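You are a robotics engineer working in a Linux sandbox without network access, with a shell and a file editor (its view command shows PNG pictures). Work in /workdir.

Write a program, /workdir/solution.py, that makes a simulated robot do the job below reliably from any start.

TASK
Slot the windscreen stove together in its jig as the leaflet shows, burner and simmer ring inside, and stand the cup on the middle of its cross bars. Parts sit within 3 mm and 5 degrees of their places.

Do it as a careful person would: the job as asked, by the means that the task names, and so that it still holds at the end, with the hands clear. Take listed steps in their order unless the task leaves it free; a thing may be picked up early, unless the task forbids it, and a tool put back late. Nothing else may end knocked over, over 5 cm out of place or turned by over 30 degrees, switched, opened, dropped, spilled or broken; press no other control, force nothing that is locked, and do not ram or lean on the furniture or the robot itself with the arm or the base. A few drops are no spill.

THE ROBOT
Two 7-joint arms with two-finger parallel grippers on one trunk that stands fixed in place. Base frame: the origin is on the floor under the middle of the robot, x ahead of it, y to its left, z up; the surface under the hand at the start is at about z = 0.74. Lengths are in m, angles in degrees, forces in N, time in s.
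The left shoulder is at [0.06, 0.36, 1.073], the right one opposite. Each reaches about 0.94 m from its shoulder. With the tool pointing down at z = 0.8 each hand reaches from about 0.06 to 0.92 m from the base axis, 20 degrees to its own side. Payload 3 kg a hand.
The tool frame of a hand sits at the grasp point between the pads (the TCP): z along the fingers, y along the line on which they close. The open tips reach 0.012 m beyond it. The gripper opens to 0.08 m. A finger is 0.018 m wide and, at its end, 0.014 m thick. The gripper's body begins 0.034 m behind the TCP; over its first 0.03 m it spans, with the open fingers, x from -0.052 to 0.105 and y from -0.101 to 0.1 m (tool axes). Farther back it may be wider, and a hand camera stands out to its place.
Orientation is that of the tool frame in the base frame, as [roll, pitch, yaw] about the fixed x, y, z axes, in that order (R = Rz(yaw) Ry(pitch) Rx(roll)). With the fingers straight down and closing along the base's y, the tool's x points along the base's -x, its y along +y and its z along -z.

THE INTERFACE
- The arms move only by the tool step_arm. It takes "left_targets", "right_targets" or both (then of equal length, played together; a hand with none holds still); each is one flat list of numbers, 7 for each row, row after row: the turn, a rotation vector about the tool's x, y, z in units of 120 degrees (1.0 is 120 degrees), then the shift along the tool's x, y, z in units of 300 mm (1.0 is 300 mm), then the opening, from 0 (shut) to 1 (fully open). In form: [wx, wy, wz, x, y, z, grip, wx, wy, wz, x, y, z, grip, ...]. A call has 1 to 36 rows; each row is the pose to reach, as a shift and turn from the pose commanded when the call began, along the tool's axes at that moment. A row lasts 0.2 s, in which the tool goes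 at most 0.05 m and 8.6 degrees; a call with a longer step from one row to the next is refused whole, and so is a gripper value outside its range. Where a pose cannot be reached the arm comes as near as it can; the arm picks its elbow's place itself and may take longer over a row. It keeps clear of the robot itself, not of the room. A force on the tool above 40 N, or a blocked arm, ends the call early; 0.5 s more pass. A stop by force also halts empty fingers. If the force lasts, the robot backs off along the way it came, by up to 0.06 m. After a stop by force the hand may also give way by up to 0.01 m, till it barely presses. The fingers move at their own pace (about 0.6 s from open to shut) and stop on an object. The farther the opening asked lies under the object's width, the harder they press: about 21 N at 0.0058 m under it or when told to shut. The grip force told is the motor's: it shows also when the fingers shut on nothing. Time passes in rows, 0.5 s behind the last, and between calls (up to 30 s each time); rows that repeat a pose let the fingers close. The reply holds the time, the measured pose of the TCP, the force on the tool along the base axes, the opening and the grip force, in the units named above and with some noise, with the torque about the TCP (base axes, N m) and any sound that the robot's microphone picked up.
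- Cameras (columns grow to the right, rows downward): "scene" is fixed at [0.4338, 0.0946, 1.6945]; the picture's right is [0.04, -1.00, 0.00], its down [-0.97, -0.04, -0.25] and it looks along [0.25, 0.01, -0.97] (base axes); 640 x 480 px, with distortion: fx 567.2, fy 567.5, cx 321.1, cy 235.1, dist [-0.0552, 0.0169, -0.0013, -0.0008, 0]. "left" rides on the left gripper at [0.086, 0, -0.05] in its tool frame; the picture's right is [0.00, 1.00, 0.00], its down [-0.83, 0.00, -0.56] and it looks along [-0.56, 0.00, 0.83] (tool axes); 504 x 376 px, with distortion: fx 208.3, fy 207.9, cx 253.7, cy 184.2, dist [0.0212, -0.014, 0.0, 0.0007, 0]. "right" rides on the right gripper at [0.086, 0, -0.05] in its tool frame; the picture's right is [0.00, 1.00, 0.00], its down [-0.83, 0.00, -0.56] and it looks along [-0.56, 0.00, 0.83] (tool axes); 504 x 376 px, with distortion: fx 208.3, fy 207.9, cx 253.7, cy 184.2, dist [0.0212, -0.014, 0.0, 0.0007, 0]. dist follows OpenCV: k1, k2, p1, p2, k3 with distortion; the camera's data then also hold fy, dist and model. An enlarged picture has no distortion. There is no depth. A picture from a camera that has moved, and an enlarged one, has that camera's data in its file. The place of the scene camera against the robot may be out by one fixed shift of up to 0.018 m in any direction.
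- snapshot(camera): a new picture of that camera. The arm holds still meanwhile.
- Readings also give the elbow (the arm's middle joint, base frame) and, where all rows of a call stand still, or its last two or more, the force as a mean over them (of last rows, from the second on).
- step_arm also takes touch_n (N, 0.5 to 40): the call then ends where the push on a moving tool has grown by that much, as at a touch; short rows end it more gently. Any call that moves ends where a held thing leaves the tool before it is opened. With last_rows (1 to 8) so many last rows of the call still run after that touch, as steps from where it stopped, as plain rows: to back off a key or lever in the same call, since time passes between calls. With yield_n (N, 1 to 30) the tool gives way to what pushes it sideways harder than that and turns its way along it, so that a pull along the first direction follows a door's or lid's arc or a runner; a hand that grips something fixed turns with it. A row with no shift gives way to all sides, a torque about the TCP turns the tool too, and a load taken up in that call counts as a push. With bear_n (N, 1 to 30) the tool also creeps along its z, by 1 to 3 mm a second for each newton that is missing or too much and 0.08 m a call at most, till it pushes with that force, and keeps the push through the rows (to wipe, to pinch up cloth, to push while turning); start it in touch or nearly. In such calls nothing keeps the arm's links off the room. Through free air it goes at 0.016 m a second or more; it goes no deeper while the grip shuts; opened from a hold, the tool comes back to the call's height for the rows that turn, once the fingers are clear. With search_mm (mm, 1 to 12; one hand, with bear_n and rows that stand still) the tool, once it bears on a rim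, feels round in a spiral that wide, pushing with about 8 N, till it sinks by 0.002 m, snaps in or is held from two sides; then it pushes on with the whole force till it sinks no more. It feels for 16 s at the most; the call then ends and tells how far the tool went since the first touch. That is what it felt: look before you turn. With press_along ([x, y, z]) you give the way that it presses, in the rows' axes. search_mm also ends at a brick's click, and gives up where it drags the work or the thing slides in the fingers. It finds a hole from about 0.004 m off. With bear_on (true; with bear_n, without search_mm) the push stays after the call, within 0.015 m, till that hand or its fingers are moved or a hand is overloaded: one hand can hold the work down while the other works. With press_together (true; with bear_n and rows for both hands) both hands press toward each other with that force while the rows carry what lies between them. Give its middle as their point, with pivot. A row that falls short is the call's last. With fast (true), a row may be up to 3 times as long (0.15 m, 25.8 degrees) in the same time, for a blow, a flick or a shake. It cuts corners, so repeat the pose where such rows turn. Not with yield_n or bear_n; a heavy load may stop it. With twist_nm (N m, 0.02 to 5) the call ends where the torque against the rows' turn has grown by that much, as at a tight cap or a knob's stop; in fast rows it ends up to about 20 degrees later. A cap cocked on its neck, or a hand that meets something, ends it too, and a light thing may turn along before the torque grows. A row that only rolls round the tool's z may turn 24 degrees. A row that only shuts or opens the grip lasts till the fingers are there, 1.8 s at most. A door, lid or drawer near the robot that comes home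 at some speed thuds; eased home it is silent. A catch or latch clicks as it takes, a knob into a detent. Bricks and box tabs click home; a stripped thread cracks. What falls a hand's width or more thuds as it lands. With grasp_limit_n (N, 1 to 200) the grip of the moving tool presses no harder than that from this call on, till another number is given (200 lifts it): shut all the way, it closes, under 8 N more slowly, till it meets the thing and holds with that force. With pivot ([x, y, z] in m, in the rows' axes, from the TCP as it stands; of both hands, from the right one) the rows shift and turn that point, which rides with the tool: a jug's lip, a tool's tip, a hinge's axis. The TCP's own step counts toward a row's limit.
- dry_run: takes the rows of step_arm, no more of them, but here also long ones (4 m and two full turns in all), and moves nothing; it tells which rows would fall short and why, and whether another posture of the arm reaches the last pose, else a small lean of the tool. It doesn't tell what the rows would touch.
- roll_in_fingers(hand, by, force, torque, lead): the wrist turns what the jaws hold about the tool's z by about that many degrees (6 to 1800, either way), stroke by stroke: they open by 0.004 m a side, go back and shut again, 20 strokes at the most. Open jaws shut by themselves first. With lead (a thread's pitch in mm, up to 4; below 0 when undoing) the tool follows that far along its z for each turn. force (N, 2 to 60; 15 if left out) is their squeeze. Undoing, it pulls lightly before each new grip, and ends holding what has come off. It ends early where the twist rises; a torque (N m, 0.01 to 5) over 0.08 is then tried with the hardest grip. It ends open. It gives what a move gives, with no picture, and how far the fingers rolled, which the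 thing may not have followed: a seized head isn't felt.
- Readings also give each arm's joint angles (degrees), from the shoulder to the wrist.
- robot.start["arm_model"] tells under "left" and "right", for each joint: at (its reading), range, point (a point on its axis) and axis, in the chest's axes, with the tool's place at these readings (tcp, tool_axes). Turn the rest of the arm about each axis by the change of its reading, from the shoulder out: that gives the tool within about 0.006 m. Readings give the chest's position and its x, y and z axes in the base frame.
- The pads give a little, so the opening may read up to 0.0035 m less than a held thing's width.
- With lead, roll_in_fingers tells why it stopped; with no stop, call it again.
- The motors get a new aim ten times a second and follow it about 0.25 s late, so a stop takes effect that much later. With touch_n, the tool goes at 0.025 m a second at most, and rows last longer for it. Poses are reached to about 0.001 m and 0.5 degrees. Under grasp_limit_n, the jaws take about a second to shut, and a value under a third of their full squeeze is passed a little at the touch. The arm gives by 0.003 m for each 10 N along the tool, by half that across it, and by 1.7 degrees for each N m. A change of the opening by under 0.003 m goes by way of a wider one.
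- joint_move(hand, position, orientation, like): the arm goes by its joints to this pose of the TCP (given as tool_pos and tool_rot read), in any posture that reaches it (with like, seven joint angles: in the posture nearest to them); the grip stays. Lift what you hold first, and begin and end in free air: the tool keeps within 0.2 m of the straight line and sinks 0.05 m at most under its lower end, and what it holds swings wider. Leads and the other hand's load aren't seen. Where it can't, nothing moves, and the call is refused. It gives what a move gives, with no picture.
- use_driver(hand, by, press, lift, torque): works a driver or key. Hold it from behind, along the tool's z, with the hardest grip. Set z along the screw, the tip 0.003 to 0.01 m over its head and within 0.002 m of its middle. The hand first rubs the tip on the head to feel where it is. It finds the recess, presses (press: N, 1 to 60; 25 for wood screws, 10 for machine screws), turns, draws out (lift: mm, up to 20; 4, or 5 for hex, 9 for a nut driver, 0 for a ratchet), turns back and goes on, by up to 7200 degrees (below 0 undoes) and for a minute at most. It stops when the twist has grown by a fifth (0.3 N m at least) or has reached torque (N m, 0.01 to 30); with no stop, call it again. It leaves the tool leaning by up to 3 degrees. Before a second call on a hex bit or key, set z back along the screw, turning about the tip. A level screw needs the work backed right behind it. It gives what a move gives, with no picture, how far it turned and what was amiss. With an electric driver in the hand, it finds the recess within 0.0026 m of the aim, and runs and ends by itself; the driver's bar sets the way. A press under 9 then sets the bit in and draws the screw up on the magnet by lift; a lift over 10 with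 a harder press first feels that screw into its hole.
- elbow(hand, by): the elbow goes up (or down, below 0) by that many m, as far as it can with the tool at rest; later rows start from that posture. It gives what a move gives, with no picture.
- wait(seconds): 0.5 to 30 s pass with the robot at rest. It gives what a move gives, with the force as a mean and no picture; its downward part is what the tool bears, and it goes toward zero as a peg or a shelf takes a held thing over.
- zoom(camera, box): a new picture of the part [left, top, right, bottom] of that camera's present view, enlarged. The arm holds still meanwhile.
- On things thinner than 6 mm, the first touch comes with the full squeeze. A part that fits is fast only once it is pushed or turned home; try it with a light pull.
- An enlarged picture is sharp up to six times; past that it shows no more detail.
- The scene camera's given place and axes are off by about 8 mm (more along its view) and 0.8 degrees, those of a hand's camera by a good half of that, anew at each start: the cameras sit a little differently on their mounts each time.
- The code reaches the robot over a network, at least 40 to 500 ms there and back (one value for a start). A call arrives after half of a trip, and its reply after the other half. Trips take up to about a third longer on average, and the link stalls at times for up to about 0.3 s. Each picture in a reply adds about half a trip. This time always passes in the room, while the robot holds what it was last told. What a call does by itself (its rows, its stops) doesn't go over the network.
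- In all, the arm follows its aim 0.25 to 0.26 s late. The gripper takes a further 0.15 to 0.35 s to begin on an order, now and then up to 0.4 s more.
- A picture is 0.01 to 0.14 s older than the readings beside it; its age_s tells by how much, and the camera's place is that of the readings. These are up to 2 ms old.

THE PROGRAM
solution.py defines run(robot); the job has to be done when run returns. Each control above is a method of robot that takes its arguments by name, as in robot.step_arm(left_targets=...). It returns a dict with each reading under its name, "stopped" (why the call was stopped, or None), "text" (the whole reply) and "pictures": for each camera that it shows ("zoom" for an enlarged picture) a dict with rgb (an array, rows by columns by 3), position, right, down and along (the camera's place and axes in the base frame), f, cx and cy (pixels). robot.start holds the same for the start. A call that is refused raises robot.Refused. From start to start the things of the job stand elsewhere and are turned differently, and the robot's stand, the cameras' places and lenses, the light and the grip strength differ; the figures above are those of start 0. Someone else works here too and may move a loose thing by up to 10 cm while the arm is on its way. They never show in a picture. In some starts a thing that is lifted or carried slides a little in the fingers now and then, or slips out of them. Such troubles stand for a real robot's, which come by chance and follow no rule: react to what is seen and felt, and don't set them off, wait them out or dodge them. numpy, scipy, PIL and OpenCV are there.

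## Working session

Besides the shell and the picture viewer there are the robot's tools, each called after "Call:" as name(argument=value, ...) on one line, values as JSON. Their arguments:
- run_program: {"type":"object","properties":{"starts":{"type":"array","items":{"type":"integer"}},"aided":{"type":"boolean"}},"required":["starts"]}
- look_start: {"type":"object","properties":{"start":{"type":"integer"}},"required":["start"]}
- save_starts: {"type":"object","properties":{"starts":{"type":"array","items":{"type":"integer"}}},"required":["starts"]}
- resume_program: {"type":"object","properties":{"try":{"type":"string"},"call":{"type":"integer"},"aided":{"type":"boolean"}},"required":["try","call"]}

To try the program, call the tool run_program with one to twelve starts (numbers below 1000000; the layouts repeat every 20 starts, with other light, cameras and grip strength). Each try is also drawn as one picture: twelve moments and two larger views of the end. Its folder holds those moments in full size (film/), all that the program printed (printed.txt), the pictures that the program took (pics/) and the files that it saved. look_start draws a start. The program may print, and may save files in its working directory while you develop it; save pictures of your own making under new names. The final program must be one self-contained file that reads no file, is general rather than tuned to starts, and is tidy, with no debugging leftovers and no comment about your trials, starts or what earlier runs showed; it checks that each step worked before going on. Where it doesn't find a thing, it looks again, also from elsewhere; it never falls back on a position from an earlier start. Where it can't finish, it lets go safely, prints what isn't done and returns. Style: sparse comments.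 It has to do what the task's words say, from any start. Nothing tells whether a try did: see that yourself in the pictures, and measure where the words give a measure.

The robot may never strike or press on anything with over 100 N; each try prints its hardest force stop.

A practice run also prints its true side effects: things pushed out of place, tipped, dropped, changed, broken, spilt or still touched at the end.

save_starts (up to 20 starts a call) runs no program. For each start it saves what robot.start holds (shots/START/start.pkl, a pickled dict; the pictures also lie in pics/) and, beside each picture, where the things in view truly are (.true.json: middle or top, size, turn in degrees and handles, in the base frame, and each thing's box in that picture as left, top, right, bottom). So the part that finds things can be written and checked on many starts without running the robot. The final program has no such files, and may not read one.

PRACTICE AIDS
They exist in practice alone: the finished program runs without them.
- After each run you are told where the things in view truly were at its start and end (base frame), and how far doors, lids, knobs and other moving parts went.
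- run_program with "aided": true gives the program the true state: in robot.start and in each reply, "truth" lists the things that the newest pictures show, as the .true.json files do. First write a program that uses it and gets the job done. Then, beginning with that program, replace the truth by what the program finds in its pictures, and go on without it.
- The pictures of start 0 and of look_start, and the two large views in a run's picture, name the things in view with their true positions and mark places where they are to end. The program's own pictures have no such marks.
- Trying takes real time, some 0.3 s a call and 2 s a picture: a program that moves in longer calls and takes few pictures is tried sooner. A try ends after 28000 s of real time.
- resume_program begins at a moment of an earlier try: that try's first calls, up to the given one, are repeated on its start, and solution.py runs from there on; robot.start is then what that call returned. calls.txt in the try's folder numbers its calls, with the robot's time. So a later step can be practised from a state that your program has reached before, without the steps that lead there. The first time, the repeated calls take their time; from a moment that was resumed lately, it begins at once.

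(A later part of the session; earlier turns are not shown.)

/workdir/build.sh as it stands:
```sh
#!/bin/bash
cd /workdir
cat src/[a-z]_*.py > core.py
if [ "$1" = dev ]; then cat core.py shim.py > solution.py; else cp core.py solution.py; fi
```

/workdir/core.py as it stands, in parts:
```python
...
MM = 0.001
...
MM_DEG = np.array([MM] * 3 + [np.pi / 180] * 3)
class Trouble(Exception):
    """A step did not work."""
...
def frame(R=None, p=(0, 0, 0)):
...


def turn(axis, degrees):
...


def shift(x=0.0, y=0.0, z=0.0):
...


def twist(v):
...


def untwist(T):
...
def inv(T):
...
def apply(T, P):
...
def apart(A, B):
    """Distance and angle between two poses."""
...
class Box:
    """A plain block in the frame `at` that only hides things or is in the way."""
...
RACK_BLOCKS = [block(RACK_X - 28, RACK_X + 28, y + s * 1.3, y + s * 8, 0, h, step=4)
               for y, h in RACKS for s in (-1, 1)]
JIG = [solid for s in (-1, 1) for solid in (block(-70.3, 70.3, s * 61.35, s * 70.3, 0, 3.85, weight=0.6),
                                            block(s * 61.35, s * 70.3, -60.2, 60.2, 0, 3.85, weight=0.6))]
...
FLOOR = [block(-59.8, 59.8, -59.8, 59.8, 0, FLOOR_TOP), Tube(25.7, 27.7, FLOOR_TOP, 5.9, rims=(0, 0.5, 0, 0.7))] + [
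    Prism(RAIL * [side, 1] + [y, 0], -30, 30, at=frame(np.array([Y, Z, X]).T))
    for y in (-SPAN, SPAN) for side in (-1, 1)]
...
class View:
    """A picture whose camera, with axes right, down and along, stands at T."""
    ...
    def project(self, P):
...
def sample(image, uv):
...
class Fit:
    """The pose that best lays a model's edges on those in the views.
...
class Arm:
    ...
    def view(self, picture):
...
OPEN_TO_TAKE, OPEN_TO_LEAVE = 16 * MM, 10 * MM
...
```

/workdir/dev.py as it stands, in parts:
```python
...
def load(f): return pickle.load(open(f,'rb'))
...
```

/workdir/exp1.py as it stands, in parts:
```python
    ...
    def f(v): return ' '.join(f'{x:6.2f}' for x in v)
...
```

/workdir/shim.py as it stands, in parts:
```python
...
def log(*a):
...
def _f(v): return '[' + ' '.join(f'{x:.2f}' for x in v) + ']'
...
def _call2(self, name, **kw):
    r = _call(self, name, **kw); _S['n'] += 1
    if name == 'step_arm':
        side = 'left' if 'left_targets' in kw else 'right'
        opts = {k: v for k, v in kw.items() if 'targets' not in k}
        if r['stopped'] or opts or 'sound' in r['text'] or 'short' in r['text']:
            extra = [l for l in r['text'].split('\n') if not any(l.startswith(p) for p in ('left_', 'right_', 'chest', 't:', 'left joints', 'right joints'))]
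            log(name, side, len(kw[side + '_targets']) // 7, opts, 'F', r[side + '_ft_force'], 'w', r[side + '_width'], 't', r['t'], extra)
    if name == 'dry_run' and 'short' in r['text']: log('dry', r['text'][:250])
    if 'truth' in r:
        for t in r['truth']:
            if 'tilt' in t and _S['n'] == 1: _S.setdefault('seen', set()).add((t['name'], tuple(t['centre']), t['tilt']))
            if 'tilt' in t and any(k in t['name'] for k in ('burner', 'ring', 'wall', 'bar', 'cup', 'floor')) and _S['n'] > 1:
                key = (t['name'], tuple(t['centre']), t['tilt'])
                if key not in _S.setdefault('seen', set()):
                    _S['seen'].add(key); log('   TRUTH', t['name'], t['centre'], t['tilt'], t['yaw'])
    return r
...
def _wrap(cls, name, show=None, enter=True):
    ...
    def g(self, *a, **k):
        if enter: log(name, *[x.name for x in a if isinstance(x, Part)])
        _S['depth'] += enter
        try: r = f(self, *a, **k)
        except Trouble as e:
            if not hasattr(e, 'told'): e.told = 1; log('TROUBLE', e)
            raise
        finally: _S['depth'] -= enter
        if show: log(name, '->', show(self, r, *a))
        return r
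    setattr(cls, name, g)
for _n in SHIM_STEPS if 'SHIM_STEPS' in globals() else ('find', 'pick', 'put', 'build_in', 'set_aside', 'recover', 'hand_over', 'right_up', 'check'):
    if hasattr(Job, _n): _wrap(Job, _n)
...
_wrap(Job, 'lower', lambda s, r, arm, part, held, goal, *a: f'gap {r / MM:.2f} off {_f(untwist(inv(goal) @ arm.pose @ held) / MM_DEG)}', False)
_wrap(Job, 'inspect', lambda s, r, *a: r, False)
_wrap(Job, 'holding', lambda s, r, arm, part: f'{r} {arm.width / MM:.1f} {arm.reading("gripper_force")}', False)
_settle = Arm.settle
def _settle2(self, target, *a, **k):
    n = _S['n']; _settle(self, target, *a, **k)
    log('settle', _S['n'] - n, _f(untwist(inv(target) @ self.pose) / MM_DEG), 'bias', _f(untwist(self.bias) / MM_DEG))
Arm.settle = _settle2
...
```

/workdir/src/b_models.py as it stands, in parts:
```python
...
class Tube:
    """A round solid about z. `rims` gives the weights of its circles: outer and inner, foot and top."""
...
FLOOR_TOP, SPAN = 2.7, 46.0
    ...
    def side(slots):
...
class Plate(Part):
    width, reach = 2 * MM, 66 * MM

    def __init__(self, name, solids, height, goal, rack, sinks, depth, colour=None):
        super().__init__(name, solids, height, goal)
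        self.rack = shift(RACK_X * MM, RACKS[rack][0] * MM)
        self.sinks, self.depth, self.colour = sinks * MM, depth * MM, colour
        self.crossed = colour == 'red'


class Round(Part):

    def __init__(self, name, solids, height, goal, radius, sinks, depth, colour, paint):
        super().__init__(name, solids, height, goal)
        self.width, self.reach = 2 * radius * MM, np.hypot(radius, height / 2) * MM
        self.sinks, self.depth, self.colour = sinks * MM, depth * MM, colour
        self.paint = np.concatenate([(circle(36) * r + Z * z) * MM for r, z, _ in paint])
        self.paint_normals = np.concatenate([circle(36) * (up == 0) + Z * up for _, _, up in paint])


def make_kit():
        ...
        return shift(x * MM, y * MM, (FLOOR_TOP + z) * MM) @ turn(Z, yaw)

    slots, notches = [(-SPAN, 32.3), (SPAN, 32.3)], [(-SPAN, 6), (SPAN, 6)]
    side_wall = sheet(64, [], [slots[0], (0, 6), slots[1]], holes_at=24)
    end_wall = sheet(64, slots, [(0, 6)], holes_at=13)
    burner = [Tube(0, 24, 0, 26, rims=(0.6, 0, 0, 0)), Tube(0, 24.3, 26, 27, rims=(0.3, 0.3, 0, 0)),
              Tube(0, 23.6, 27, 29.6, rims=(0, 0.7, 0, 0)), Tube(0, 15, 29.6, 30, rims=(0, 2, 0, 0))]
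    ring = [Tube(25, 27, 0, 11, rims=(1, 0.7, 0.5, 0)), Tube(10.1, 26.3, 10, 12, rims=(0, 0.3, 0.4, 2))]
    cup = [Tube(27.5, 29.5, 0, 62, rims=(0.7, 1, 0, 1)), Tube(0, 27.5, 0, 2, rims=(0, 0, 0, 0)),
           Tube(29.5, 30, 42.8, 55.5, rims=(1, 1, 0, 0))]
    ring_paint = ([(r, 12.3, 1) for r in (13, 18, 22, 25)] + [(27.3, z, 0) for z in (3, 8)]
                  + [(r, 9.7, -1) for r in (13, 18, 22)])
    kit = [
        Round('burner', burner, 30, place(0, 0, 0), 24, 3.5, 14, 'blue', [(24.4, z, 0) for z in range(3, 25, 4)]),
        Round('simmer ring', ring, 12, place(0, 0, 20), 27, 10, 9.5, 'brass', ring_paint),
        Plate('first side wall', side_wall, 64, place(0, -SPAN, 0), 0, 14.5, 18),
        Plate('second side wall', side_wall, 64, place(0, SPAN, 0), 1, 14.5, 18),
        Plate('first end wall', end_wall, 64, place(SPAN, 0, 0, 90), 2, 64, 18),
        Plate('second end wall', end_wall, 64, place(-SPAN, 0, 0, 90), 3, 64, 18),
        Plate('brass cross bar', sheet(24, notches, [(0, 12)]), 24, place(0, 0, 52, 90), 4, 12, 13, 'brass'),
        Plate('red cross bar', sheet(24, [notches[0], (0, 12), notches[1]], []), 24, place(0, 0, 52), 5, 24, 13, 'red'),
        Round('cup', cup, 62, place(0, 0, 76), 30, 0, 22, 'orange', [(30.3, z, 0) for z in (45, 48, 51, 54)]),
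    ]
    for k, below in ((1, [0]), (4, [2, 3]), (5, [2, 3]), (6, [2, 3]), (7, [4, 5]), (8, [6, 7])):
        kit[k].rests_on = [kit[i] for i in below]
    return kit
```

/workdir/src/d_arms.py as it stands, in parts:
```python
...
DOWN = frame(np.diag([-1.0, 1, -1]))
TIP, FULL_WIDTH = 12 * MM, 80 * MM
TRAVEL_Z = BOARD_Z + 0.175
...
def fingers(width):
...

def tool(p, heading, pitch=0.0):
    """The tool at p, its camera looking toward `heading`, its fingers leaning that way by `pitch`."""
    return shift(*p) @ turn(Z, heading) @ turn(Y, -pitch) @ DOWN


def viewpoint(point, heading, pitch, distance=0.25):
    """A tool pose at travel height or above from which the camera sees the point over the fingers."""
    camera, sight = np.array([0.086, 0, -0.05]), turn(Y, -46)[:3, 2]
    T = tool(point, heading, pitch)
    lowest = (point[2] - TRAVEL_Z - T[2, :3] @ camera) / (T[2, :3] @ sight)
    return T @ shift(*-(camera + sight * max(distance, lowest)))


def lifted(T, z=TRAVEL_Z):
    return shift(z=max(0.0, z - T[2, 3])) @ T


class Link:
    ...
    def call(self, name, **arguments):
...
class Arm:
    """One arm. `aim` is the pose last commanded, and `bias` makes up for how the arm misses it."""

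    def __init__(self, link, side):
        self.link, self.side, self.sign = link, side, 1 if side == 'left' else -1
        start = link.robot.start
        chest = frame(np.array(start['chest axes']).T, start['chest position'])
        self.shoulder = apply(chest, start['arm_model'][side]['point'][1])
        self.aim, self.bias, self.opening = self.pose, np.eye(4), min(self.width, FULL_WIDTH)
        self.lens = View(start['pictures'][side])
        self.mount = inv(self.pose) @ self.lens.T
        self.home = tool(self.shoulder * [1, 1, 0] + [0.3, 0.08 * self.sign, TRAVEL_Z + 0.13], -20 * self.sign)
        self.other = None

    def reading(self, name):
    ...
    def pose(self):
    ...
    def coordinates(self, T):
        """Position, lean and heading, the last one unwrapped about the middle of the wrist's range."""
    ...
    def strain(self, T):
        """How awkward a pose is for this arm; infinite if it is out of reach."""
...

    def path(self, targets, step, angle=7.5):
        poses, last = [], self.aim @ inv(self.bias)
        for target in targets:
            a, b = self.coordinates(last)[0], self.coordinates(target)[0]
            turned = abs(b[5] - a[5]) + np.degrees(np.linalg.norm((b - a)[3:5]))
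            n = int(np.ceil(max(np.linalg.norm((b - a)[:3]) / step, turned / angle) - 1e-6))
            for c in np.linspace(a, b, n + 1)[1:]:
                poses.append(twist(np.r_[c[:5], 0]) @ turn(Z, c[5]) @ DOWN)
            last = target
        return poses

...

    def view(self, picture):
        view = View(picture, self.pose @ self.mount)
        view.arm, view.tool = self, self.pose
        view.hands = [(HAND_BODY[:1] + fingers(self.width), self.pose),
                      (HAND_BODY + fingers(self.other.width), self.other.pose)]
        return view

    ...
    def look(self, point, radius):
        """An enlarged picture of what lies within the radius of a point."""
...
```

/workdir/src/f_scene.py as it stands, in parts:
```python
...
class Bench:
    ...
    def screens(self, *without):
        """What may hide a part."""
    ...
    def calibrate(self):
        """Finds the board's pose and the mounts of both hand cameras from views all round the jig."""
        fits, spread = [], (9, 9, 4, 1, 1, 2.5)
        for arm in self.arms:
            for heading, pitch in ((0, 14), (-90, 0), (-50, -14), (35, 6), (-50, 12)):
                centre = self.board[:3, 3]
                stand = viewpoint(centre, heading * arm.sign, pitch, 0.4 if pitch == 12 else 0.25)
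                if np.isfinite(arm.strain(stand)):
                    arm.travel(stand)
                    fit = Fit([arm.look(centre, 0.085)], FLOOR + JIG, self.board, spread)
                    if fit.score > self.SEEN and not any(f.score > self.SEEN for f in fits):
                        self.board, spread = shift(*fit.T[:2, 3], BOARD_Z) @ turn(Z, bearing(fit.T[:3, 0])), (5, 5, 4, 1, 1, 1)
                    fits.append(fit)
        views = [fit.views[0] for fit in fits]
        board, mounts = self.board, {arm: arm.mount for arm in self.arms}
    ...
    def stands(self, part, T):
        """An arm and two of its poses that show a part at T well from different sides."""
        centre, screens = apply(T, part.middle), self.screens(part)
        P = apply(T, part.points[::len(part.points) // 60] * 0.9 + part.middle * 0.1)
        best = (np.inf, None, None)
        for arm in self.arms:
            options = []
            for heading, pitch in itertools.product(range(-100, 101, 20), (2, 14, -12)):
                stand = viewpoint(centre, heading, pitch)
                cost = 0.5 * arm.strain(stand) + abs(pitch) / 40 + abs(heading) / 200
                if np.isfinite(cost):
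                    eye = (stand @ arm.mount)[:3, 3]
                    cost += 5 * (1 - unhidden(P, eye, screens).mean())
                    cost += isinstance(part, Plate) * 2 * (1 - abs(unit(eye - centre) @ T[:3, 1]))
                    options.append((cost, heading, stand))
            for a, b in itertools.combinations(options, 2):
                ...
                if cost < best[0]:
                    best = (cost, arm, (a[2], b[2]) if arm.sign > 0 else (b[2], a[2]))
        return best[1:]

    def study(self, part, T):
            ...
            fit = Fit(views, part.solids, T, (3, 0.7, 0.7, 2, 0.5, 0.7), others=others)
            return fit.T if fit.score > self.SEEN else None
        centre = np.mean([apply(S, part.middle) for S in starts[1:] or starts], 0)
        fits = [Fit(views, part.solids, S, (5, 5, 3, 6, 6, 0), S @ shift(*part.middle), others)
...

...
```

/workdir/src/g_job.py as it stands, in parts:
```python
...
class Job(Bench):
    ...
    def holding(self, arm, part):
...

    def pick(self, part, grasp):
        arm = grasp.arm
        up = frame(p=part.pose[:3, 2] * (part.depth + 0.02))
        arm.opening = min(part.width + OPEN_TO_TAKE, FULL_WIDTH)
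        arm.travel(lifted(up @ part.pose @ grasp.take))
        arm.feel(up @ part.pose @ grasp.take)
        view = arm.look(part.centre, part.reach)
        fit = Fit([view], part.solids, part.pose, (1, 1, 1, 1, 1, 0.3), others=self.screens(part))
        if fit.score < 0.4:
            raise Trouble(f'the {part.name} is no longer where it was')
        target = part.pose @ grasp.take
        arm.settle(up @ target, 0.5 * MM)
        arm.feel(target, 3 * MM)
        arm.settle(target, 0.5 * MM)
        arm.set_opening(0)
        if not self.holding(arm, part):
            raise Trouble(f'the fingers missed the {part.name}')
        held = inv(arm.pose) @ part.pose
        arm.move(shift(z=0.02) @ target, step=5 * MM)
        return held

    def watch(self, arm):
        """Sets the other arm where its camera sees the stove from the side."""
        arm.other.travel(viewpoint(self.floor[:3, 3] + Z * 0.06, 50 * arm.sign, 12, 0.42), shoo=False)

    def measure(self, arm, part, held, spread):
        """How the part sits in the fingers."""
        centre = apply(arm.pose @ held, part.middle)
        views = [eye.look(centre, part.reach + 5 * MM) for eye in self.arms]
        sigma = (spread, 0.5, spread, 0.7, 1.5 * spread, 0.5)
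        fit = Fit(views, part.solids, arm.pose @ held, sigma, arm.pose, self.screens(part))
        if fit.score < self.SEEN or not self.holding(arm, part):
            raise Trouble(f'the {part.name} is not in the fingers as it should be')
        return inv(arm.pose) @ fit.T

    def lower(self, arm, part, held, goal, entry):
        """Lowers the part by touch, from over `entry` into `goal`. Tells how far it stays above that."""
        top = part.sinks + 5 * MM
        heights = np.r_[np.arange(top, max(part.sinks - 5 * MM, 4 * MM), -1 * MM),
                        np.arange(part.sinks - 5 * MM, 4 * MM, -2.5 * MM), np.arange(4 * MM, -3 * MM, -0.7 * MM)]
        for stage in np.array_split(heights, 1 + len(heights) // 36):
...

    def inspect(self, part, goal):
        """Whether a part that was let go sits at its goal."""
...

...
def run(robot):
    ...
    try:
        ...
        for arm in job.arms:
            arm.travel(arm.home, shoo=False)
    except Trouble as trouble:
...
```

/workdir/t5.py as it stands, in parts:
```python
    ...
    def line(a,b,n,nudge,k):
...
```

```bash
cd /workdir; cat runs/012_start10/log.txt; nproc; uptime
```

```text
L home         0.20   0.30  -0.10  -0.00   0.00   0.10 | [ 0.2 -0.2  0.1] 1.9 1.48
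travel         1.40   1.60   0.40  -0.04   0.14  -0.09 | [-0.9 -0.6 -0.7] 4.5 2.18
down           0.80   1.70   0.10  -0.04   0.14  -0.09 | [-0.9 -0.3 -0.1] 5.7 1.07
wait           1.00   1.50   0.30  -0.04   0.14  -0.09 | [-0.7  0.1  0.5] 7.3 2.02
wait           1.00   1.50   0.30  -0.04   0.14  -0.09 | [ 0.3 -0.1  0.5] 8.9 1.16
wait           1.00   1.50   0.30  -0.04   0.14  -0.09 | [ 0.3 -0.6 -0.8] 10.6 1.27
same           1.00   1.50   0.30  -0.04   0.14  -0.09 | [0.2 0.3 0.4] 11.6 0.86
same           1.00   1.50   0.30  -0.04   0.14  -0.09 | [-0.3  0.7 -1.2] 12.6 1.57
same           1.00   1.50   0.30  -0.04   0.14  -0.09 | [-0.2 -0.1 -0.9] 13.6 0.93
same           1.00   1.50   0.30  -0.04   0.14  -0.09 | [-0.5  0.6  0.2] 14.6 0.9
same10         1.00   1.50   0.30  -0.04   0.14  -0.09 | [0.5 1.1 0.2] 17.2 2.03
x+0.4          1.30   0.40  -0.70  -0.04   0.14  -0.09 | [-0.2  0.   0.4] 18.2 1.86
x+0.4          0.60   0.50   0.10  -0.04   0.14  -0.09 | [-0.2  0.  -0.7] 19.2 0.97
x+0.4          0.20   0.50   0.00  -0.04   0.14  -0.09 | [ 0.3 -0.4 -0.3] 20.2 0.95
x+0.4         -0.20   0.50   0.10  -0.04   0.14  -0.09 | [0.3 0.5 0.9] 21.2 0.91
x-0.4          0.20   0.50   0.10  -0.04   0.14  -0.09 | [-0.7  0.4  0.7] 22.3 0.95
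x-0.4          0.10   0.10  -0.30  -0.04   0.14  -0.09 | [-0.3  0.   0.9] 23.3 1.98
x-0.4          0.50   0.20  -0.40  -0.04   0.14  -0.09 | [ 0.7 -0.5 -0.2] 24.3 0.94
x-0.4         -0.10  -0.10   0.40  -0.04   0.14  -0.09 | [-0.4 -0.2 -0.4] 25.3 1.07
y+0.4         -0.10  -0.40   0.40  -0.04   0.14  -0.09 | [ 0.7  0.2 -0.1] 26.3 0.96
y+0.4          0.40   0.40   0.20  -0.04   0.14  -0.09 | [0.5 0.3 0.5] 27.3 1.04
y+0.4          0.40  -0.00   0.20  -0.04   0.14  -0.09 | [-0.7  0.1  0. ] 28.3 1.85
y+0.4          0.40  -0.40   0.20  -0.04   0.14  -0.09 | [ 0.6 -0.1 -0.8] 29.4 1.08
y-0.4         -0.10  -0.60   0.10  -0.04   0.14  -0.09 | [ 0.4 -0.5 -0.4] 30.4 0.98
y-0.4         -0.10  -0.20   0.10  -0.04   0.14  -0.09 | [-0.3  0.5 -0.8] 31.4 1.0
y-0.4          0.60  -0.60   0.00  -0.04   0.14  -0.09 | [-0.1  0.3  0.5] 32.4 0.94
y-0.4          0.60  -0.10   0.00  -0.04   0.14  -0.09 | [-0.2  1.3  0.4] 33.4 1.87
z+0.4          0.60  -0.10  -0.40  -0.04   0.14  -0.09 | [-0.1 -0.1 -0.6] 34.4 1.01
z+0.4         -0.40  -0.80   0.40  -0.04   0.14  -0.09 | [-0.6  0.3  0.4] 35.4 0.94
z+0.4         -0.50  -0.70  -0.10  -0.04   0.14  -0.09 | [-0.4  0.8 -0.4] 36.4 0.93
z+0.4          0.10  -0.50  -0.30  -0.04   0.14  -0.09 | [-0.2 -0.3 -0.5] 37.5 0.98
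z-0.4          0.10  -0.40   0.10  -0.04   0.14  -0.09 | [ 0.1  0.8 -0.1] 38.5 1.57
z-0.4          0.10  -0.50   0.50  -0.04   0.14  -0.09 | [ 1.4  0.  -0.8] 39.5 0.89
z-0.4          0.10  -0.40   0.90  -0.04   0.14  -0.09 | [0.5 0.5 0.1] 40.5 0.89
z-0.4          0.00  -0.40   0.20  -0.04   0.14  -0.09 | [ 0.7  0.5 -0.1] 41.5 0.88
z-4 touch      0.20  -0.30   0.40  -0.04   0.14  -0.09 | [ 0.5 -0.1 -1.3] 42.9 1.03
z-4 touch      0.10  -0.20  -0.40  -0.04   0.14  -0.09 | [-0.4  0.2 -0.1] 44.3 2.08
z-4 touch     -0.70  -0.20  -0.50  -0.04   0.14  -0.09 | [ 0.3  0.4 -0.3] 45.7 0.88
z-4 touch      0.10   0.50  -0.20  -0.04   0.14  -0.09 | [ 0.1  0.5 -0.8] 47.1 1.01
z-4 touch      0.30   0.50  -0.20  -0.04   0.14  -0.09 | [0.7 0.6 0. ] 48.5 1.27
z-4 touch      0.20   0.30  -0.10  -0.04   0.14  -0.09 | [-0.2 -0.1 -0.4] 50.0 1.92
z-4 touch     -0.30   0.20   0.50  -0.04   0.14  -0.09 | [-0.2  0.5  0.3] 51.4 1.29
z-4 touch      0.50   0.50   0.00  -0.04   0.14  -0.09 | [-0.1  0.3  0.2] 52.8 1.14
up             0.10   0.70   0.00  -0.04   0.14  -0.09 | [-0.4 -0.4  0.7] 54.4 1.07
down           0.70  -0.10  -0.40  -0.04   0.14  -0.09 | [-0.6 -0.2  0.3] 56.8 2.76
up             0.20  -0.30  -0.60  -0.04   0.14  -0.09 | [-0.4  0.  -0.2] 58.4 1.33
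down           0.40   0.10   0.10  -0.04   0.14  -0.09 | [-1.  -0.9 -0.8] 60.8 2.05
up            -0.50   0.60  -0.50  -0.04   0.14  -0.09 | [ 0.6  0.1 -0.2] 62.5 2.19
down           0.20   0.40  -1.10  -0.04   0.14  -0.09 | [-0.8  0.1  0.1] 64.9 1.73
zoom           0.20   0.40  -1.10  -0.04   0.14  -0.09 | [-0.8  0.1  0.1] 64.9 1.24
zoom           0.20   0.40  -1.10  -0.04   0.14  -0.09 | [-0.8  0.1  0.1] 64.9 1.15
snap           0.20   0.40  -1.10  -0.04   0.14  -0.09 | [-0.8  0.1  0.1] 64.9 0.76
dry            0.20   0.40  -1.10  -0.04   0.14  -0.09 | [-0.8  0.1  0.1] 64.9 0.29
2
 15:38:50 up  1:29,  0 users,  load average: 0.00, 0.00, 0.06
```

```bash
cd /workdir && cat > refit.py <<'EOF'
from core import *
from dev import *
import core
def views_of(d):
    out=[]
    for v in d['views']:
        V=View(dict(rgb=v['rgb'],right=X,down=Y,along=Z,position=[0,0,0],f=v['f'][0],fy=v['f'][1],cx=v['c'][0],cy=v['c'][1],dist=v['dist']),v['T'])
        V.hands=[([Box(*(np.c_[lo,hi].ravel()/MM)) for lo,hi in s],T) for s,T in v['hands']]; V.side=v['side']; V.tool=v['tool']
        out.append(V)
    return out
def others_of(d,kit):
    return [(RACK_BLOCKS+JIG,d['board']),(FLOOR,d['floor'])]+[(p.solids,T) for i,(p,T) in enumerate(zip(kit,d['poses'])) if T is not None and i!=d['part']]
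def unroll(view,T,side,rr,zz,k=14):
    # picture in the plane through the axis that touches the silhouette
    eye=apply(inv(T),view.eye); a=np.arctan2(eye[1],eye[0])+side
    R,H=np.meshgrid(np.arange(*rr,1/k),np.arange(zz[1],zz[0],-1/k))
    P=np.stack([R*np.cos(a),R*np.sin(a),H],-1)*MM
    im=sample(view.rgb,view.project(apply(T,P)))[...,::-1].copy(); im=(255*(im/255.)**.7).astype(np.uint8)
    for r in range(int(rr[0]),int(rr[1])+1): cv2.line(im,(int((r-rr[0])*k),0),(int((r-rr[0])*k),8 if r%5 else 22),(0,255,255),1)
    for z in range(int(zz[0]),int(zz[1])+1): cv2.line(im,(0,int((zz[1]-z)*k)),(8 if z%5 else 22,int((zz[1]-z)*k)),(0,255,255),1)
    return im
if __name__=='__main__':
    d=load('runs/011_start10/f021.pkl'); vs=views_of(d); T=shift(.526,-.116,.7518); print(d['T'])
    ims=[unroll(v,T,s*np.pi/2*0.9,(20,35),(-5,66),11) for v in vs for s in(-1,1)]
    def wrap(v,r,k=11):
        eye=apply(inv(T),v.eye); a=np.arctan2(eye[1],eye[0])
        A,H=np.meshgrid(a+np.arange(-1.3,1.3,.01),np.arange(66,-5,-1/k))
        im=sample(v.rgb,v.project(apply(T,np.stack([r*np.cos(A),r*np.sin(A),H],-1)*MM)))[...,::-1].copy()
        for z in range(-5,67): cv2.line(im,(0,int((66-z)*k)),(8 if z%5 else 22,int((66-z)*k)),(0,255,255),1)
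        return im
    cv2.imwrite('tmp/a.png',np.hstack(ims+[wrap(v,29) for v in vs]))
EOF
python3 refit.py
```

```text
[[ 1.    0.    0.02  0.52]
 [-0.    1.   -0.   -0.12]
 [-0.02  0.    1.    0.75]
 [ 0.    0.    0.    1.  ]]
```

View /workdir/tmp/a.png

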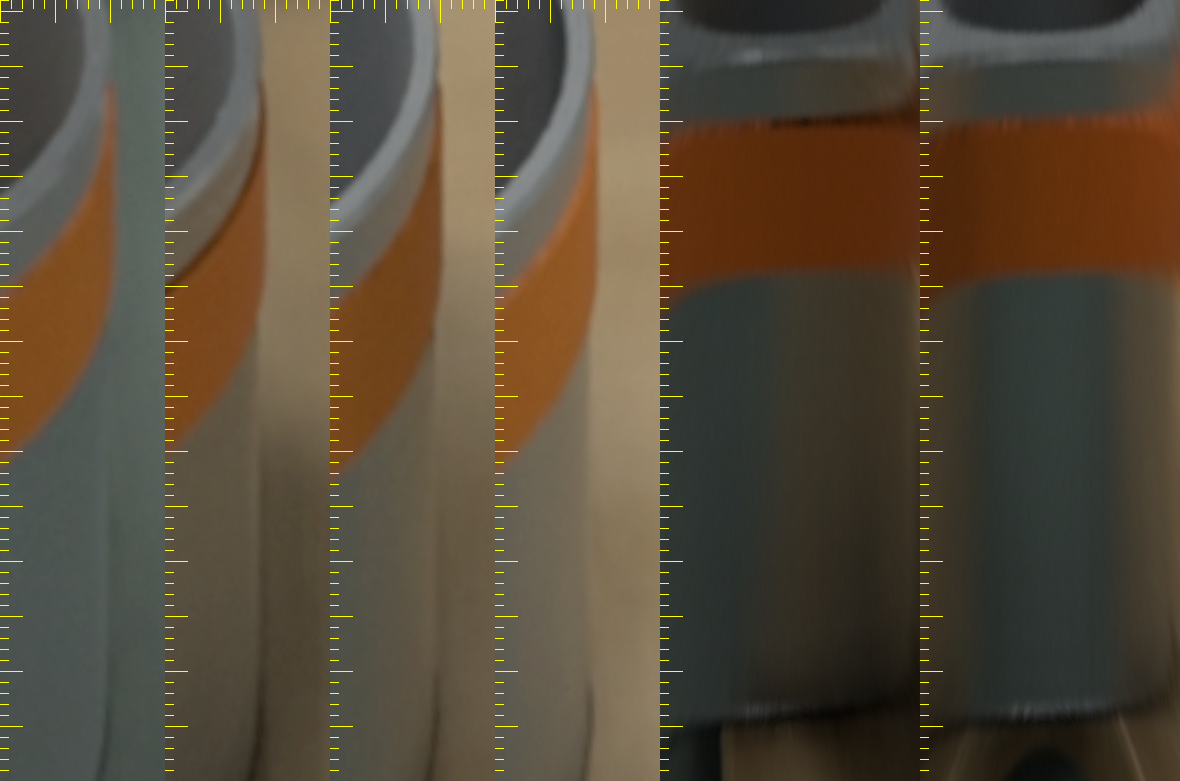

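```bash
cd /workdir && python3 - <<'EOF'
s=open('src/b_models.py').read()
s=s.replace("""Tube(27.5, 29.5, 0, 62, rims=(0.7, 1, 0, 1)), Tube(0, 27.5, 0, 2, rims=(0, 0, 0, 0)),
           Tube(29.5, 30, 42.8, 55.5, rims=(1, 1, 0, 0))]""","""Tube(27.2, 29, 0.4, 61.6, rims=(0.7, 0.6, 0, 1)), Tube(0, 27.2, 0, 2, rims=(0, 0, 0, 0)),
           Tube(29, 29.6, 42, 54.2, rims=(1, 1, 0, 0))]""")
s=s.replace("30, 0, 22, 'orange', [(30.3, z, 0) for z in (45, 48, 51, 54)]","29.6, 0, 22, 'orange', [(30, z, 0) for z in (44, 48, 52)]")
open('src/b_models.py','w').write(s)

s=open('src/d_arms.py').read()
a=s.index("def tool("); b=s.index("def lifted(")
s=s[:a]+'''def tool(p, heading, pitch=0.0):
    """The tool at p, its camera looking toward `heading`, its fingers leaning that way by `pitch`."""
    return shift(*p) @ turn(Z, heading) @ turn(Y, -pitch) @ DOWN


def viewpoint(point, heading, elevation, distance=0.25):
    """A tool pose at travel height or above from which the camera sees the point past the open fingers."""
    camera, sight = np.array([0.086, 0, -0.05]), turn(Y, -40)[:3, 2]
    T = tool(point, heading, 50 - elevation)
    lowest = (point[2] - TRAVEL_Z - T[2, :3] @ camera) / (T[2, :3] @ sight)
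    return T @ shift(*-(camera + sight * max(distance, lowest)))


'''+s[b:]
s=s.replace('''"""One arm. `aim` is the pose last commanded, and `bias` makes up for how the arm misses it."""''','''"""One arm. `aim` is the best guess of the pose last commanded, from which rows count."""''')
s=s.replace("self.aim, self.bias, self.opening = self.pose, np.eye(4), min(self.width, FULL_WIDTH)","self.aim, self.goal, self.opening = self.pose, self.pose, FULL_WIDTH")
a=s.index("    def path("); b=s.index("    def view(")
s=s[:a]+'''    def path(self, targets, step, angle=8.0):
        poses, last = [], self.aim
        for target in targets:
            a, b = self.coordinates(last)[0], self.coordinates(target)[0]
            turned = abs(b[5] - a[5]) + np.degrees(np.linalg.norm((b - a)[3:5]))
            n = int(np.ceil(max(np.linalg.norm((b - a)[:3]) / step, turned / angle) - 1e-6))
            for c in np.linspace(a, b, n + 1)[1:]:
                poses.append(twist(np.r_[c[:5], 0]) @ turn(Z, c[5]) @ DOWN)
            last = target
        return poses

    def rows(self, poses):
        scale = [np.radians(120)] * 3 + [0.3] * 3
        return {f'{self.side}_targets': [float(x) for T in poses for x in (
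            *np.roll(untwist(inv(self.aim) @ T), 3) / scale, self.opening / FULL_WIDTH)]}

    def make_room(self, targets):
        """Sends the other arm home if it is in the way."""
        there = self.other.pose[:2, 3]
        P = np.array([T[:2, 3] for T in [self.aim] + self.path(targets, 0.05, 360)])
        gaps = np.linalg.norm(P - there, axis=1)
        if np.min((P[:, 1] - there[1]) * self.sign) < 0.1 or gaps.min() < min(0.24, gaps[0] - 0.01):
            self.other.go_home()

    def reaches(self, targets):
        self.make_room(targets)
        poses = self.path(targets, 0.15, 40)[:36]
        return not poses or 'short' not in self.link.call('dry_run', **self.rows(poses))['text']

    def play(self, poses, **options):
        """Runs through the poses, a row each. Tells why it stopped early, if it did."""
        while poses:
            n = min(36, len(poses), *(i for i, T in enumerate(poses) if apart(self.aim, T)[1] > 165))
            stopped = self.link.call('step_arm', **self.rows(poses[:n]), **options)['stopped']
            self.goal, poses = poses[n - 1], poses[n:]
            miss = untwist(inv(self.goal) @ self.pose)
            if stopped or np.any(np.abs(miss) > np.array([12] * 3 + [5] * 3) * MM_DEG):
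                self.aim = self.goal = self.pose
                return stopped or 'it fell short'
            self.aim = self.goal @ twist(0.5 * miss)
        return None

    def move(self, *targets, step=0.045):
        stopped = self.play(self.path(targets, step) + [targets[-1]])
        if stopped:
            raise Trouble(f'the {self.side} arm stopped: {stopped}')

    def feel(self, target, step=5 * MM, force=6):
        """Moves slowly, and stops at a touch."""
        stopped = self.play(self.path([target], step), touch_n=force)
        if stopped:
            raise Trouble(f'the {self.side} hand met something: {stopped}')

    def settle(self, target, lever, within):
        """Aims again until the points of the tool in `lever` are that near where the target wants them."""
        for _ in range(4):
            if np.linalg.norm((apply(self.pose, lever) - apply(target, lever))[:, :2], axis=1).max() < within:
                break
            self.move(target, step=0.01)

    def travel(self, target, step=0.048, alone=False):
        """Up to travel height, across and down."""
        if np.allclose(self.goal, target, atol=2e-3) and abs(self.width - self.opening) < 0.01:
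            return
        stops = [lifted(self.aim)] * (self.aim[2, 3] < TRAVEL_Z - 0.01) + [lifted(target), target]
        if not alone:
            self.make_room(stops)
        self.move(*stops, step=step)

    def go_home(self):
        self.travel(self.home, alone=True)

    def set_opening(self, opening):
        self.opening = float(np.clip(opening, 0, FULL_WIDTH))
        self.play([self.aim] * 2)

'''+s[b:]
open('src/d_arms.py','w').write(s)

s=open('src/f_scene.py').read()
s=s.replace("""for heading, pitch in ((0, 14), (-90, 0), (-50, -14), (35, 6), (-50, 12)):""","""for heading, elevation, distance in ((35, 40, 0.25), (-10, 58, 0.25), (-95, 44, 0.25), (-50, 32, 0.42)):""")
s=s.replace("heading * arm.sign, pitch, 0.4 if pitch == 12 else 0.25)","heading * arm.sign, elevation, distance)")
s=s.replace("""for heading, pitch in itertools.product(range(-100, 101, 20), (2, 14, -12)):
                stand = viewpoint(centre, heading, pitch)
                cost = 0.5 * arm.strain(stand) + abs(pitch) / 40 + abs(heading) / 200""","""for heading, elevation in itertools.product(range(-100, 101, 20), (46, 34, 58)):
                stand = viewpoint(centre, heading, elevation)
                cost = 0.5 * arm.strain(stand) + abs(elevation - 46) / 40 + abs(heading) / 200
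                cost += 8 * np.linalg.norm(centre - arm.shoulder)""")
s=s.replace("best = (cost, arm, (a[2], b[2]) if arm.sign > 0 else (b[2], a[2]))","best = (cost, arm, sorted((a[2], b[2]), key=lambda S: apart(S, arm.aim)[1]))")
s=s.replace("""            return fit.T if fit.score > self.SEEN else None
""","""            # A plate leans in its rack; held at that lean it would wedge there.
            upright = T @ shift(x=(inv(T) @ fit.T)[0, 3])
            return upright if fit.score > self.SEEN else None
""")
open('src/f_scene.py','w').write(s)

s=open('src/g_job.py').read()
a=s.index("    def pick("); b=s.index("    def inspect(")
s=s[:a]+'''    def pick(self, part, grasp):
        arm, target = grasp.arm, part.pose @ grasp.take
        over = frame(p=part.pose[:3, 2] * (part.depth + 0.02)) @ target
        arm.opening = min(part.width + OPEN_TO_TAKE, FULL_WIDTH)
        arm.travel(lifted(over))
        arm.move(over, step=0.03)
        view = arm.look(part.centre, part.reach)
        fit = Fit([view], part.solids, part.pose, (1, 1, 1, 1.5, 1, 0.3), others=self.screens(part))
        if fit.score < 0.4:
            raise Trouble(f'the {part.name} is no longer where it was')
        arm.feel(target, 4 * MM)
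        arm.settle(target, np.zeros((1, 3)), 1.2 * MM)
        held = inv(arm.pose) @ part.pose
        arm.set_opening(0)
        if not self.holding(arm, part):
            raise Trouble(f'the fingers missed the {part.name}')
        arm.feel(shift(z=0.016) @ target, 4 * MM, force=15)
        return held

    def watch(self, arm):
        """Sets the other arm where its camera sees the stove from the side."""
        arm.other.travel(viewpoint(self.floor[:3, 3] + Z * 0.07, 50 * arm.sign, 32, 0.42), alone=True)

    def measure(self, arm, part, held):
        """How the part sits in the fingers."""
        if self.holding(arm, part):
            centre = apply(arm.pose @ held, part.middle)
            views = [eye.look(centre, part.reach + 8 * MM) for eye in self.arms]
            fits = []
            for spread in (2, 9):
                sigma = (spread, 0.5, spread, 0.7, 1.5 * spread, 0.5)
                fits.append(Fit(views, part.solids, arm.pose @ held, sigma, arm.pose, self.screens(part)))
                if fits[-1].score > 0.65:
                    break
            fit = max(fits, key=lambda f: f.score)
            if fit.score > self.SEEN:
                return inv(arm.pose) @ fit.T
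        raise Trouble(f'the {part.name} is not in the fingers as it should be')

    def lower(self, arm, part, held, goal, entry):
        """Lowers the part by touch, from over `entry` into `goal`. Tells how far it stays above that."""
        sinks = part.sinks / MM
        heights = np.r_[np.arange(sinks + 3, max(sinks - 5, 4), -1.2), np.arange(sinks - 5, 4, -3.5), np.arange(3, -3, -0.8)]
        arm.play([frame(p=entry * np.clip(h / max(sinks, 1), 0, 1) + Z * h * MM) @ goal @ inv(held) for h in heights],
                 touch_n=6)
        return (arm.pose @ held)[2, 3] - goal[2, 3]

    def put(self, part, grasp, held, goal, entry):
        arm = grasp.arm
        goal = goal @ grasp.put @ inv(grasp.take)

        def over(gap):
            return frame(p=entry + Z * (part.sinks + gap)) @ goal @ inv(held)

        arm.travel(over(0.03), step=0.04)
        self.watch(arm)
        for _ in range(3):
            held = self.measure(arm, part, held)
            arm.move(over(5 * MM), step=0.01)
            arm.settle(over(5 * MM), apply(held, part.feet), 0.7 * MM)
            if self.lower(arm, part, held, goal, entry) < 1.5 * MM:
                break
            arm.move(shift(z=over(0.015)[2, 3] - arm.pose[2, 3]) @ arm.pose, step=8 * MM)
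        else:
            raise Trouble(f'the {part.name} does not go in')
        part.pose = arm.pose @ held
        arm.set_opening(part.width + OPEN_TO_LEAVE)
        arm.move(shift(z=0.035) @ arm.aim, step=0.012)
        arm.opening = FULL_WIDTH
        arm.move(lifted(arm.aim))

'''+s[b:]
s=s.replace("arm.travel(arm.home, shoo=False)","arm.go_home()")
open('src/g_job.py','w').write(s)
s=open('src/b_models.py').read()
s=s.replace("    width, reach = 2 * MM, 66 * MM\n","    width, reach, feet = 2 * MM, 66 * MM, np.outer((-SPAN, SPAN), X) * MM\n")
s=s.replace("class Round(Part):\n\n","class Round(Part):\n    feet = np.zeros((1, 3))\n\n")
open('src/b_models.py','w').write(s)
s=open('shim.py').read()
s=s.replace("""n = _S['n']; _settle(self, target, *a, **k)
    log('settle', _S['n'] - n, _f(untwist(inv(target) @ self.pose) / MM_DEG), 'bias', _f(untwist(self.bias) / MM_DEG))""","""n = _S['n']; _settle(self, target, *a, **k)
    log('settle', _S['n'] - n, _f(untwist(inv(target) @ self.pose) / MM_DEG))""")
s=s.replace("if r['stopped'] or opts or 'sound'","if r['stopped'] or (opts and np.linalg.norm(r[side + '_ft_force']) > 2.5) or 'sound'")
s=s.replace("""'right joints'))]""","""'right joints'))]
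            extra = [e.replace('the force on the tool changed by as much as was asked; the commanded pose now lies on the row\\'s line, as far along as the tool got', 'touch') for e in extra]""")
s=s.replace("_wrap(Job, 'inspect', lambda s, r, *a: r, False)\n","")
s=s.replace("_wrap(Job, 'holding', lambda s, r, arm, part: f'{r} {arm.width / MM:.1f} {arm.reading(\"gripper_force\")}', False)","""_holding = Job.holding
def _holding2(self, arm, part):
    r = _holding(self, arm, part)
    if not r: log('not holding', arm.width / MM)
    return r
Job.holding = _holding2""")
s=s.replace("if enter: log(name, *[x.name for x in a if isinstance(x, Part)])","if enter: log(name, *[x.name for x in a if isinstance(x, Part)], 't', self.link.readings['t'], 'real', round(time.time() - _S['t0']))")
s=s.replace("('find', 'pick', 'put', 'build_in',","('build_in',")
open('shim.py','w').write(s)
EOF
./build.sh dev
```

```text
(no output)
```

Call:
run_program(starts=[10,3])

```text
start 10: the program ran to its end; ended at 0 s after 0 calls; force stops 0; side effects: none; picture: runs/013_start10/film.png
truly, at the start (base frame, m): blue jet burner middle [0.525, 0.116, 0.767], turned 150.0 degrees; brass simmer ring middle [0.55, 0.293, 0.758], turned -76.0 degrees; silver side wall middle [0.705, 0.161, 0.784], turned 0.0 degrees; silver side wall middle [0.705, 0.211, 0.784], turned 0.0 degrees; black end wall middle [0.705, 0.259, 0.784], turned 0.0 degrees; black end wall middle [0.705, -0.081, 0.784], turned 0.0 degrees; brass cross bar middle [0.705, -0.13, 0.764], turned 0.0 degrees; red cross bar middle [0.705, -0.18, 0.764], turned 0.0 degrees; orange banded cup middle [0.526, -0.116, 0.783], turned -115.0 degrees; stove floor plate middle [0.645, 0.04, 0.76],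 turned -90.0 degrees; slot stove project board middle [0.645, 0.04, 0.752], turned -90.0 degrees; red lead middle [0.584, 0.46, 0.743]; red plug middle [0.702, 0.43, 0.746], turned -90.0 degrees
truly, at the end (base frame, m): blue jet burner middle [0.525, 0.116, 0.767], turned 150.0 degrees; brass simmer ring middle [0.55, 0.293, 0.758], turned -76.0 degrees; silver side wall middle [0.705, 0.161, 0.784], turned 0.0 degrees; silver side wall middle [0.705, 0.211, 0.784], turned 0.0 degrees; black end wall middle [0.705, 0.259, 0.784], turned 0.0 degrees; black end wall middle [0.705, -0.081, 0.784], turned 0.0 degrees; brass cross bar middle [0.705, -0.13, 0.764], turned 0.0 degrees; red cross bar middle [0.705, -0.18, 0.764], turned 0.0 degrees; orange banded cup middle [0.526, -0.116, 0.783], turned -115.0 degrees; stove floor plate middle [0.645, 0.04, 0.76], turned -90.0 degrees; slot stove project board middle [0.645, 0.04, 0.752], turned -90.0 degrees; red lead middle [0.584, 0.46, 0.743]; red plug middle [0.702, 0.43, 0.746], turned -90.0 degrees
~~~~~~~~~~~^^
  File "solution.py", line 836, in find_board
    if match > 0.4 and self.calibrate():
                       ~~~~~~~~~~~~~~^^
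  File "solution.py", line 1198, in g
    try: r = f(self, *a, **k)
             ~^^^^^^^^^^^^^^^
  File "solution.py", line 851, in calibrate
    arm.travel(stand)
    ~~~~~~~~~~^^^^^^^
  File "solution.py", line 699, in travel
    stops = [lifted(self.aim)] * (self.aim[2, 3] < TRAVEL_Z - 0.01) + [lifted(target), target]
            ~~~~~~~~~~~~~~~~~~~^~~~~~~~~~~~~~~~~~~~~~~~~~~~~~~~~~~~
TypeError: can't multiply sequence by non-int of type 'numpy.bool'

start 3: the program ran to its end; ended at 0 s after 0 calls; force stops 0; side effects: none; picture: runs/013_start3/film.png
truly, at the start (base frame, m): blue jet burner middle [0.519, -0.129, 0.755], turned 169.0 degrees; brass simmer ring middle [0.65, 0.274, 0.746], turned -19.0 degrees; silver side wall middle [0.755, 0.061, 0.784], turned 0.0 degrees; silver side wall middle [0.755, 0.111, 0.784], turned 0.0 degrees; black end wall middle [0.755, 0.159, 0.784], turned 0.0 degrees; black end wall middle [0.755, -0.181, 0.784], turned 0.0 degrees; brass cross bar middle [0.755, -0.23, 0.764], turned 0.0 degrees; red cross bar middle [0.755, -0.28, 0.764], turned 0.0 degrees; orange banded cup middle [0.54, -0.006, 0.779], turned -39.0 degrees; red lead middle [0.634, 0.36, 0.743]; stove floor plate middle [0.695, -0.06, 0.76], turned -90.0 degrees; slot stove project board middle [0.695, -0.06, 0.752], turned -90.0 degrees; red plug middle [0.752, 0.33, 0.746], turned -90.0 degrees; red plug middle [0.752, 0.39, 0.746], turned -90.0 degrees; grey lead middle [0.634, 0.5, 0.742]
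truly, at the end (base frame, m): blue jet burner middle [0.519, -0.129, 0.755], turned 169.0 degrees; brass simmer ring middle [0.65, 0.274, 0.746], turned -19.0 degrees; silver side wall middle [0.755, 0.061, 0.784], turned 0.0 degrees; silver side wall middle [0.755, 0.111, 0.784], turned 0.0 degrees; black end wall middle [0.755, 0.159, 0.784], turned 0.0 degrees; black end wall middle [0.755, -0.181, 0.784], turned 0.0 degrees; brass cross bar middle [0.755, -0.23, 0.764], turned 0.0 degrees; red cross bar middle [0.755, -0.28, 0.764], turned 0.0 degrees; orange banded cup middle [0.54, -0.006, 0.779], turned -39.0 degrees; red lead middle [0.634, 0.36, 0.743]; stove floor plate middle [0.695, -0.06, 0.76], turned -90.0 degrees; slot stove project board middle [0.695, -0.06, 0.752], turned -90.0 degrees; red plug middle [0.752, 0.33, 0.746], turned -90.0 degrees; red plug middle [0.752, 0.39, 0.746], turned -90.0 degrees; grey lead middle [0.634, 0.5, 0.742]
~~~~~~~~~~~^^
  File "solution.py", line 836, in find_board
    if match > 0.4 and self.calibrate():
                       ~~~~~~~~~~~~~~^^
  File "solution.py", line 1198, in g
    try: r = f(self, *a, **k)
             ~^^^^^^^^^^^^^^^
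  File "solution.py", line 851, in calibrate
    arm.travel(stand)
    ~~~~~~~~~~^^^^^^^
  File "solution.py", line 699, in travel
    stops = [lifted(self.aim)] * (self.aim[2, 3] < TRAVEL_Z - 0.01) + [lifted(target), target]
            ~~~~~~~~~~~~~~~~~~~^~~~~~~~~~~~~~~~~~~~~~~~~~~~~~~~~~~~
TypeError: can't multiply sequence by non-int of type 'numpy.bool'
```

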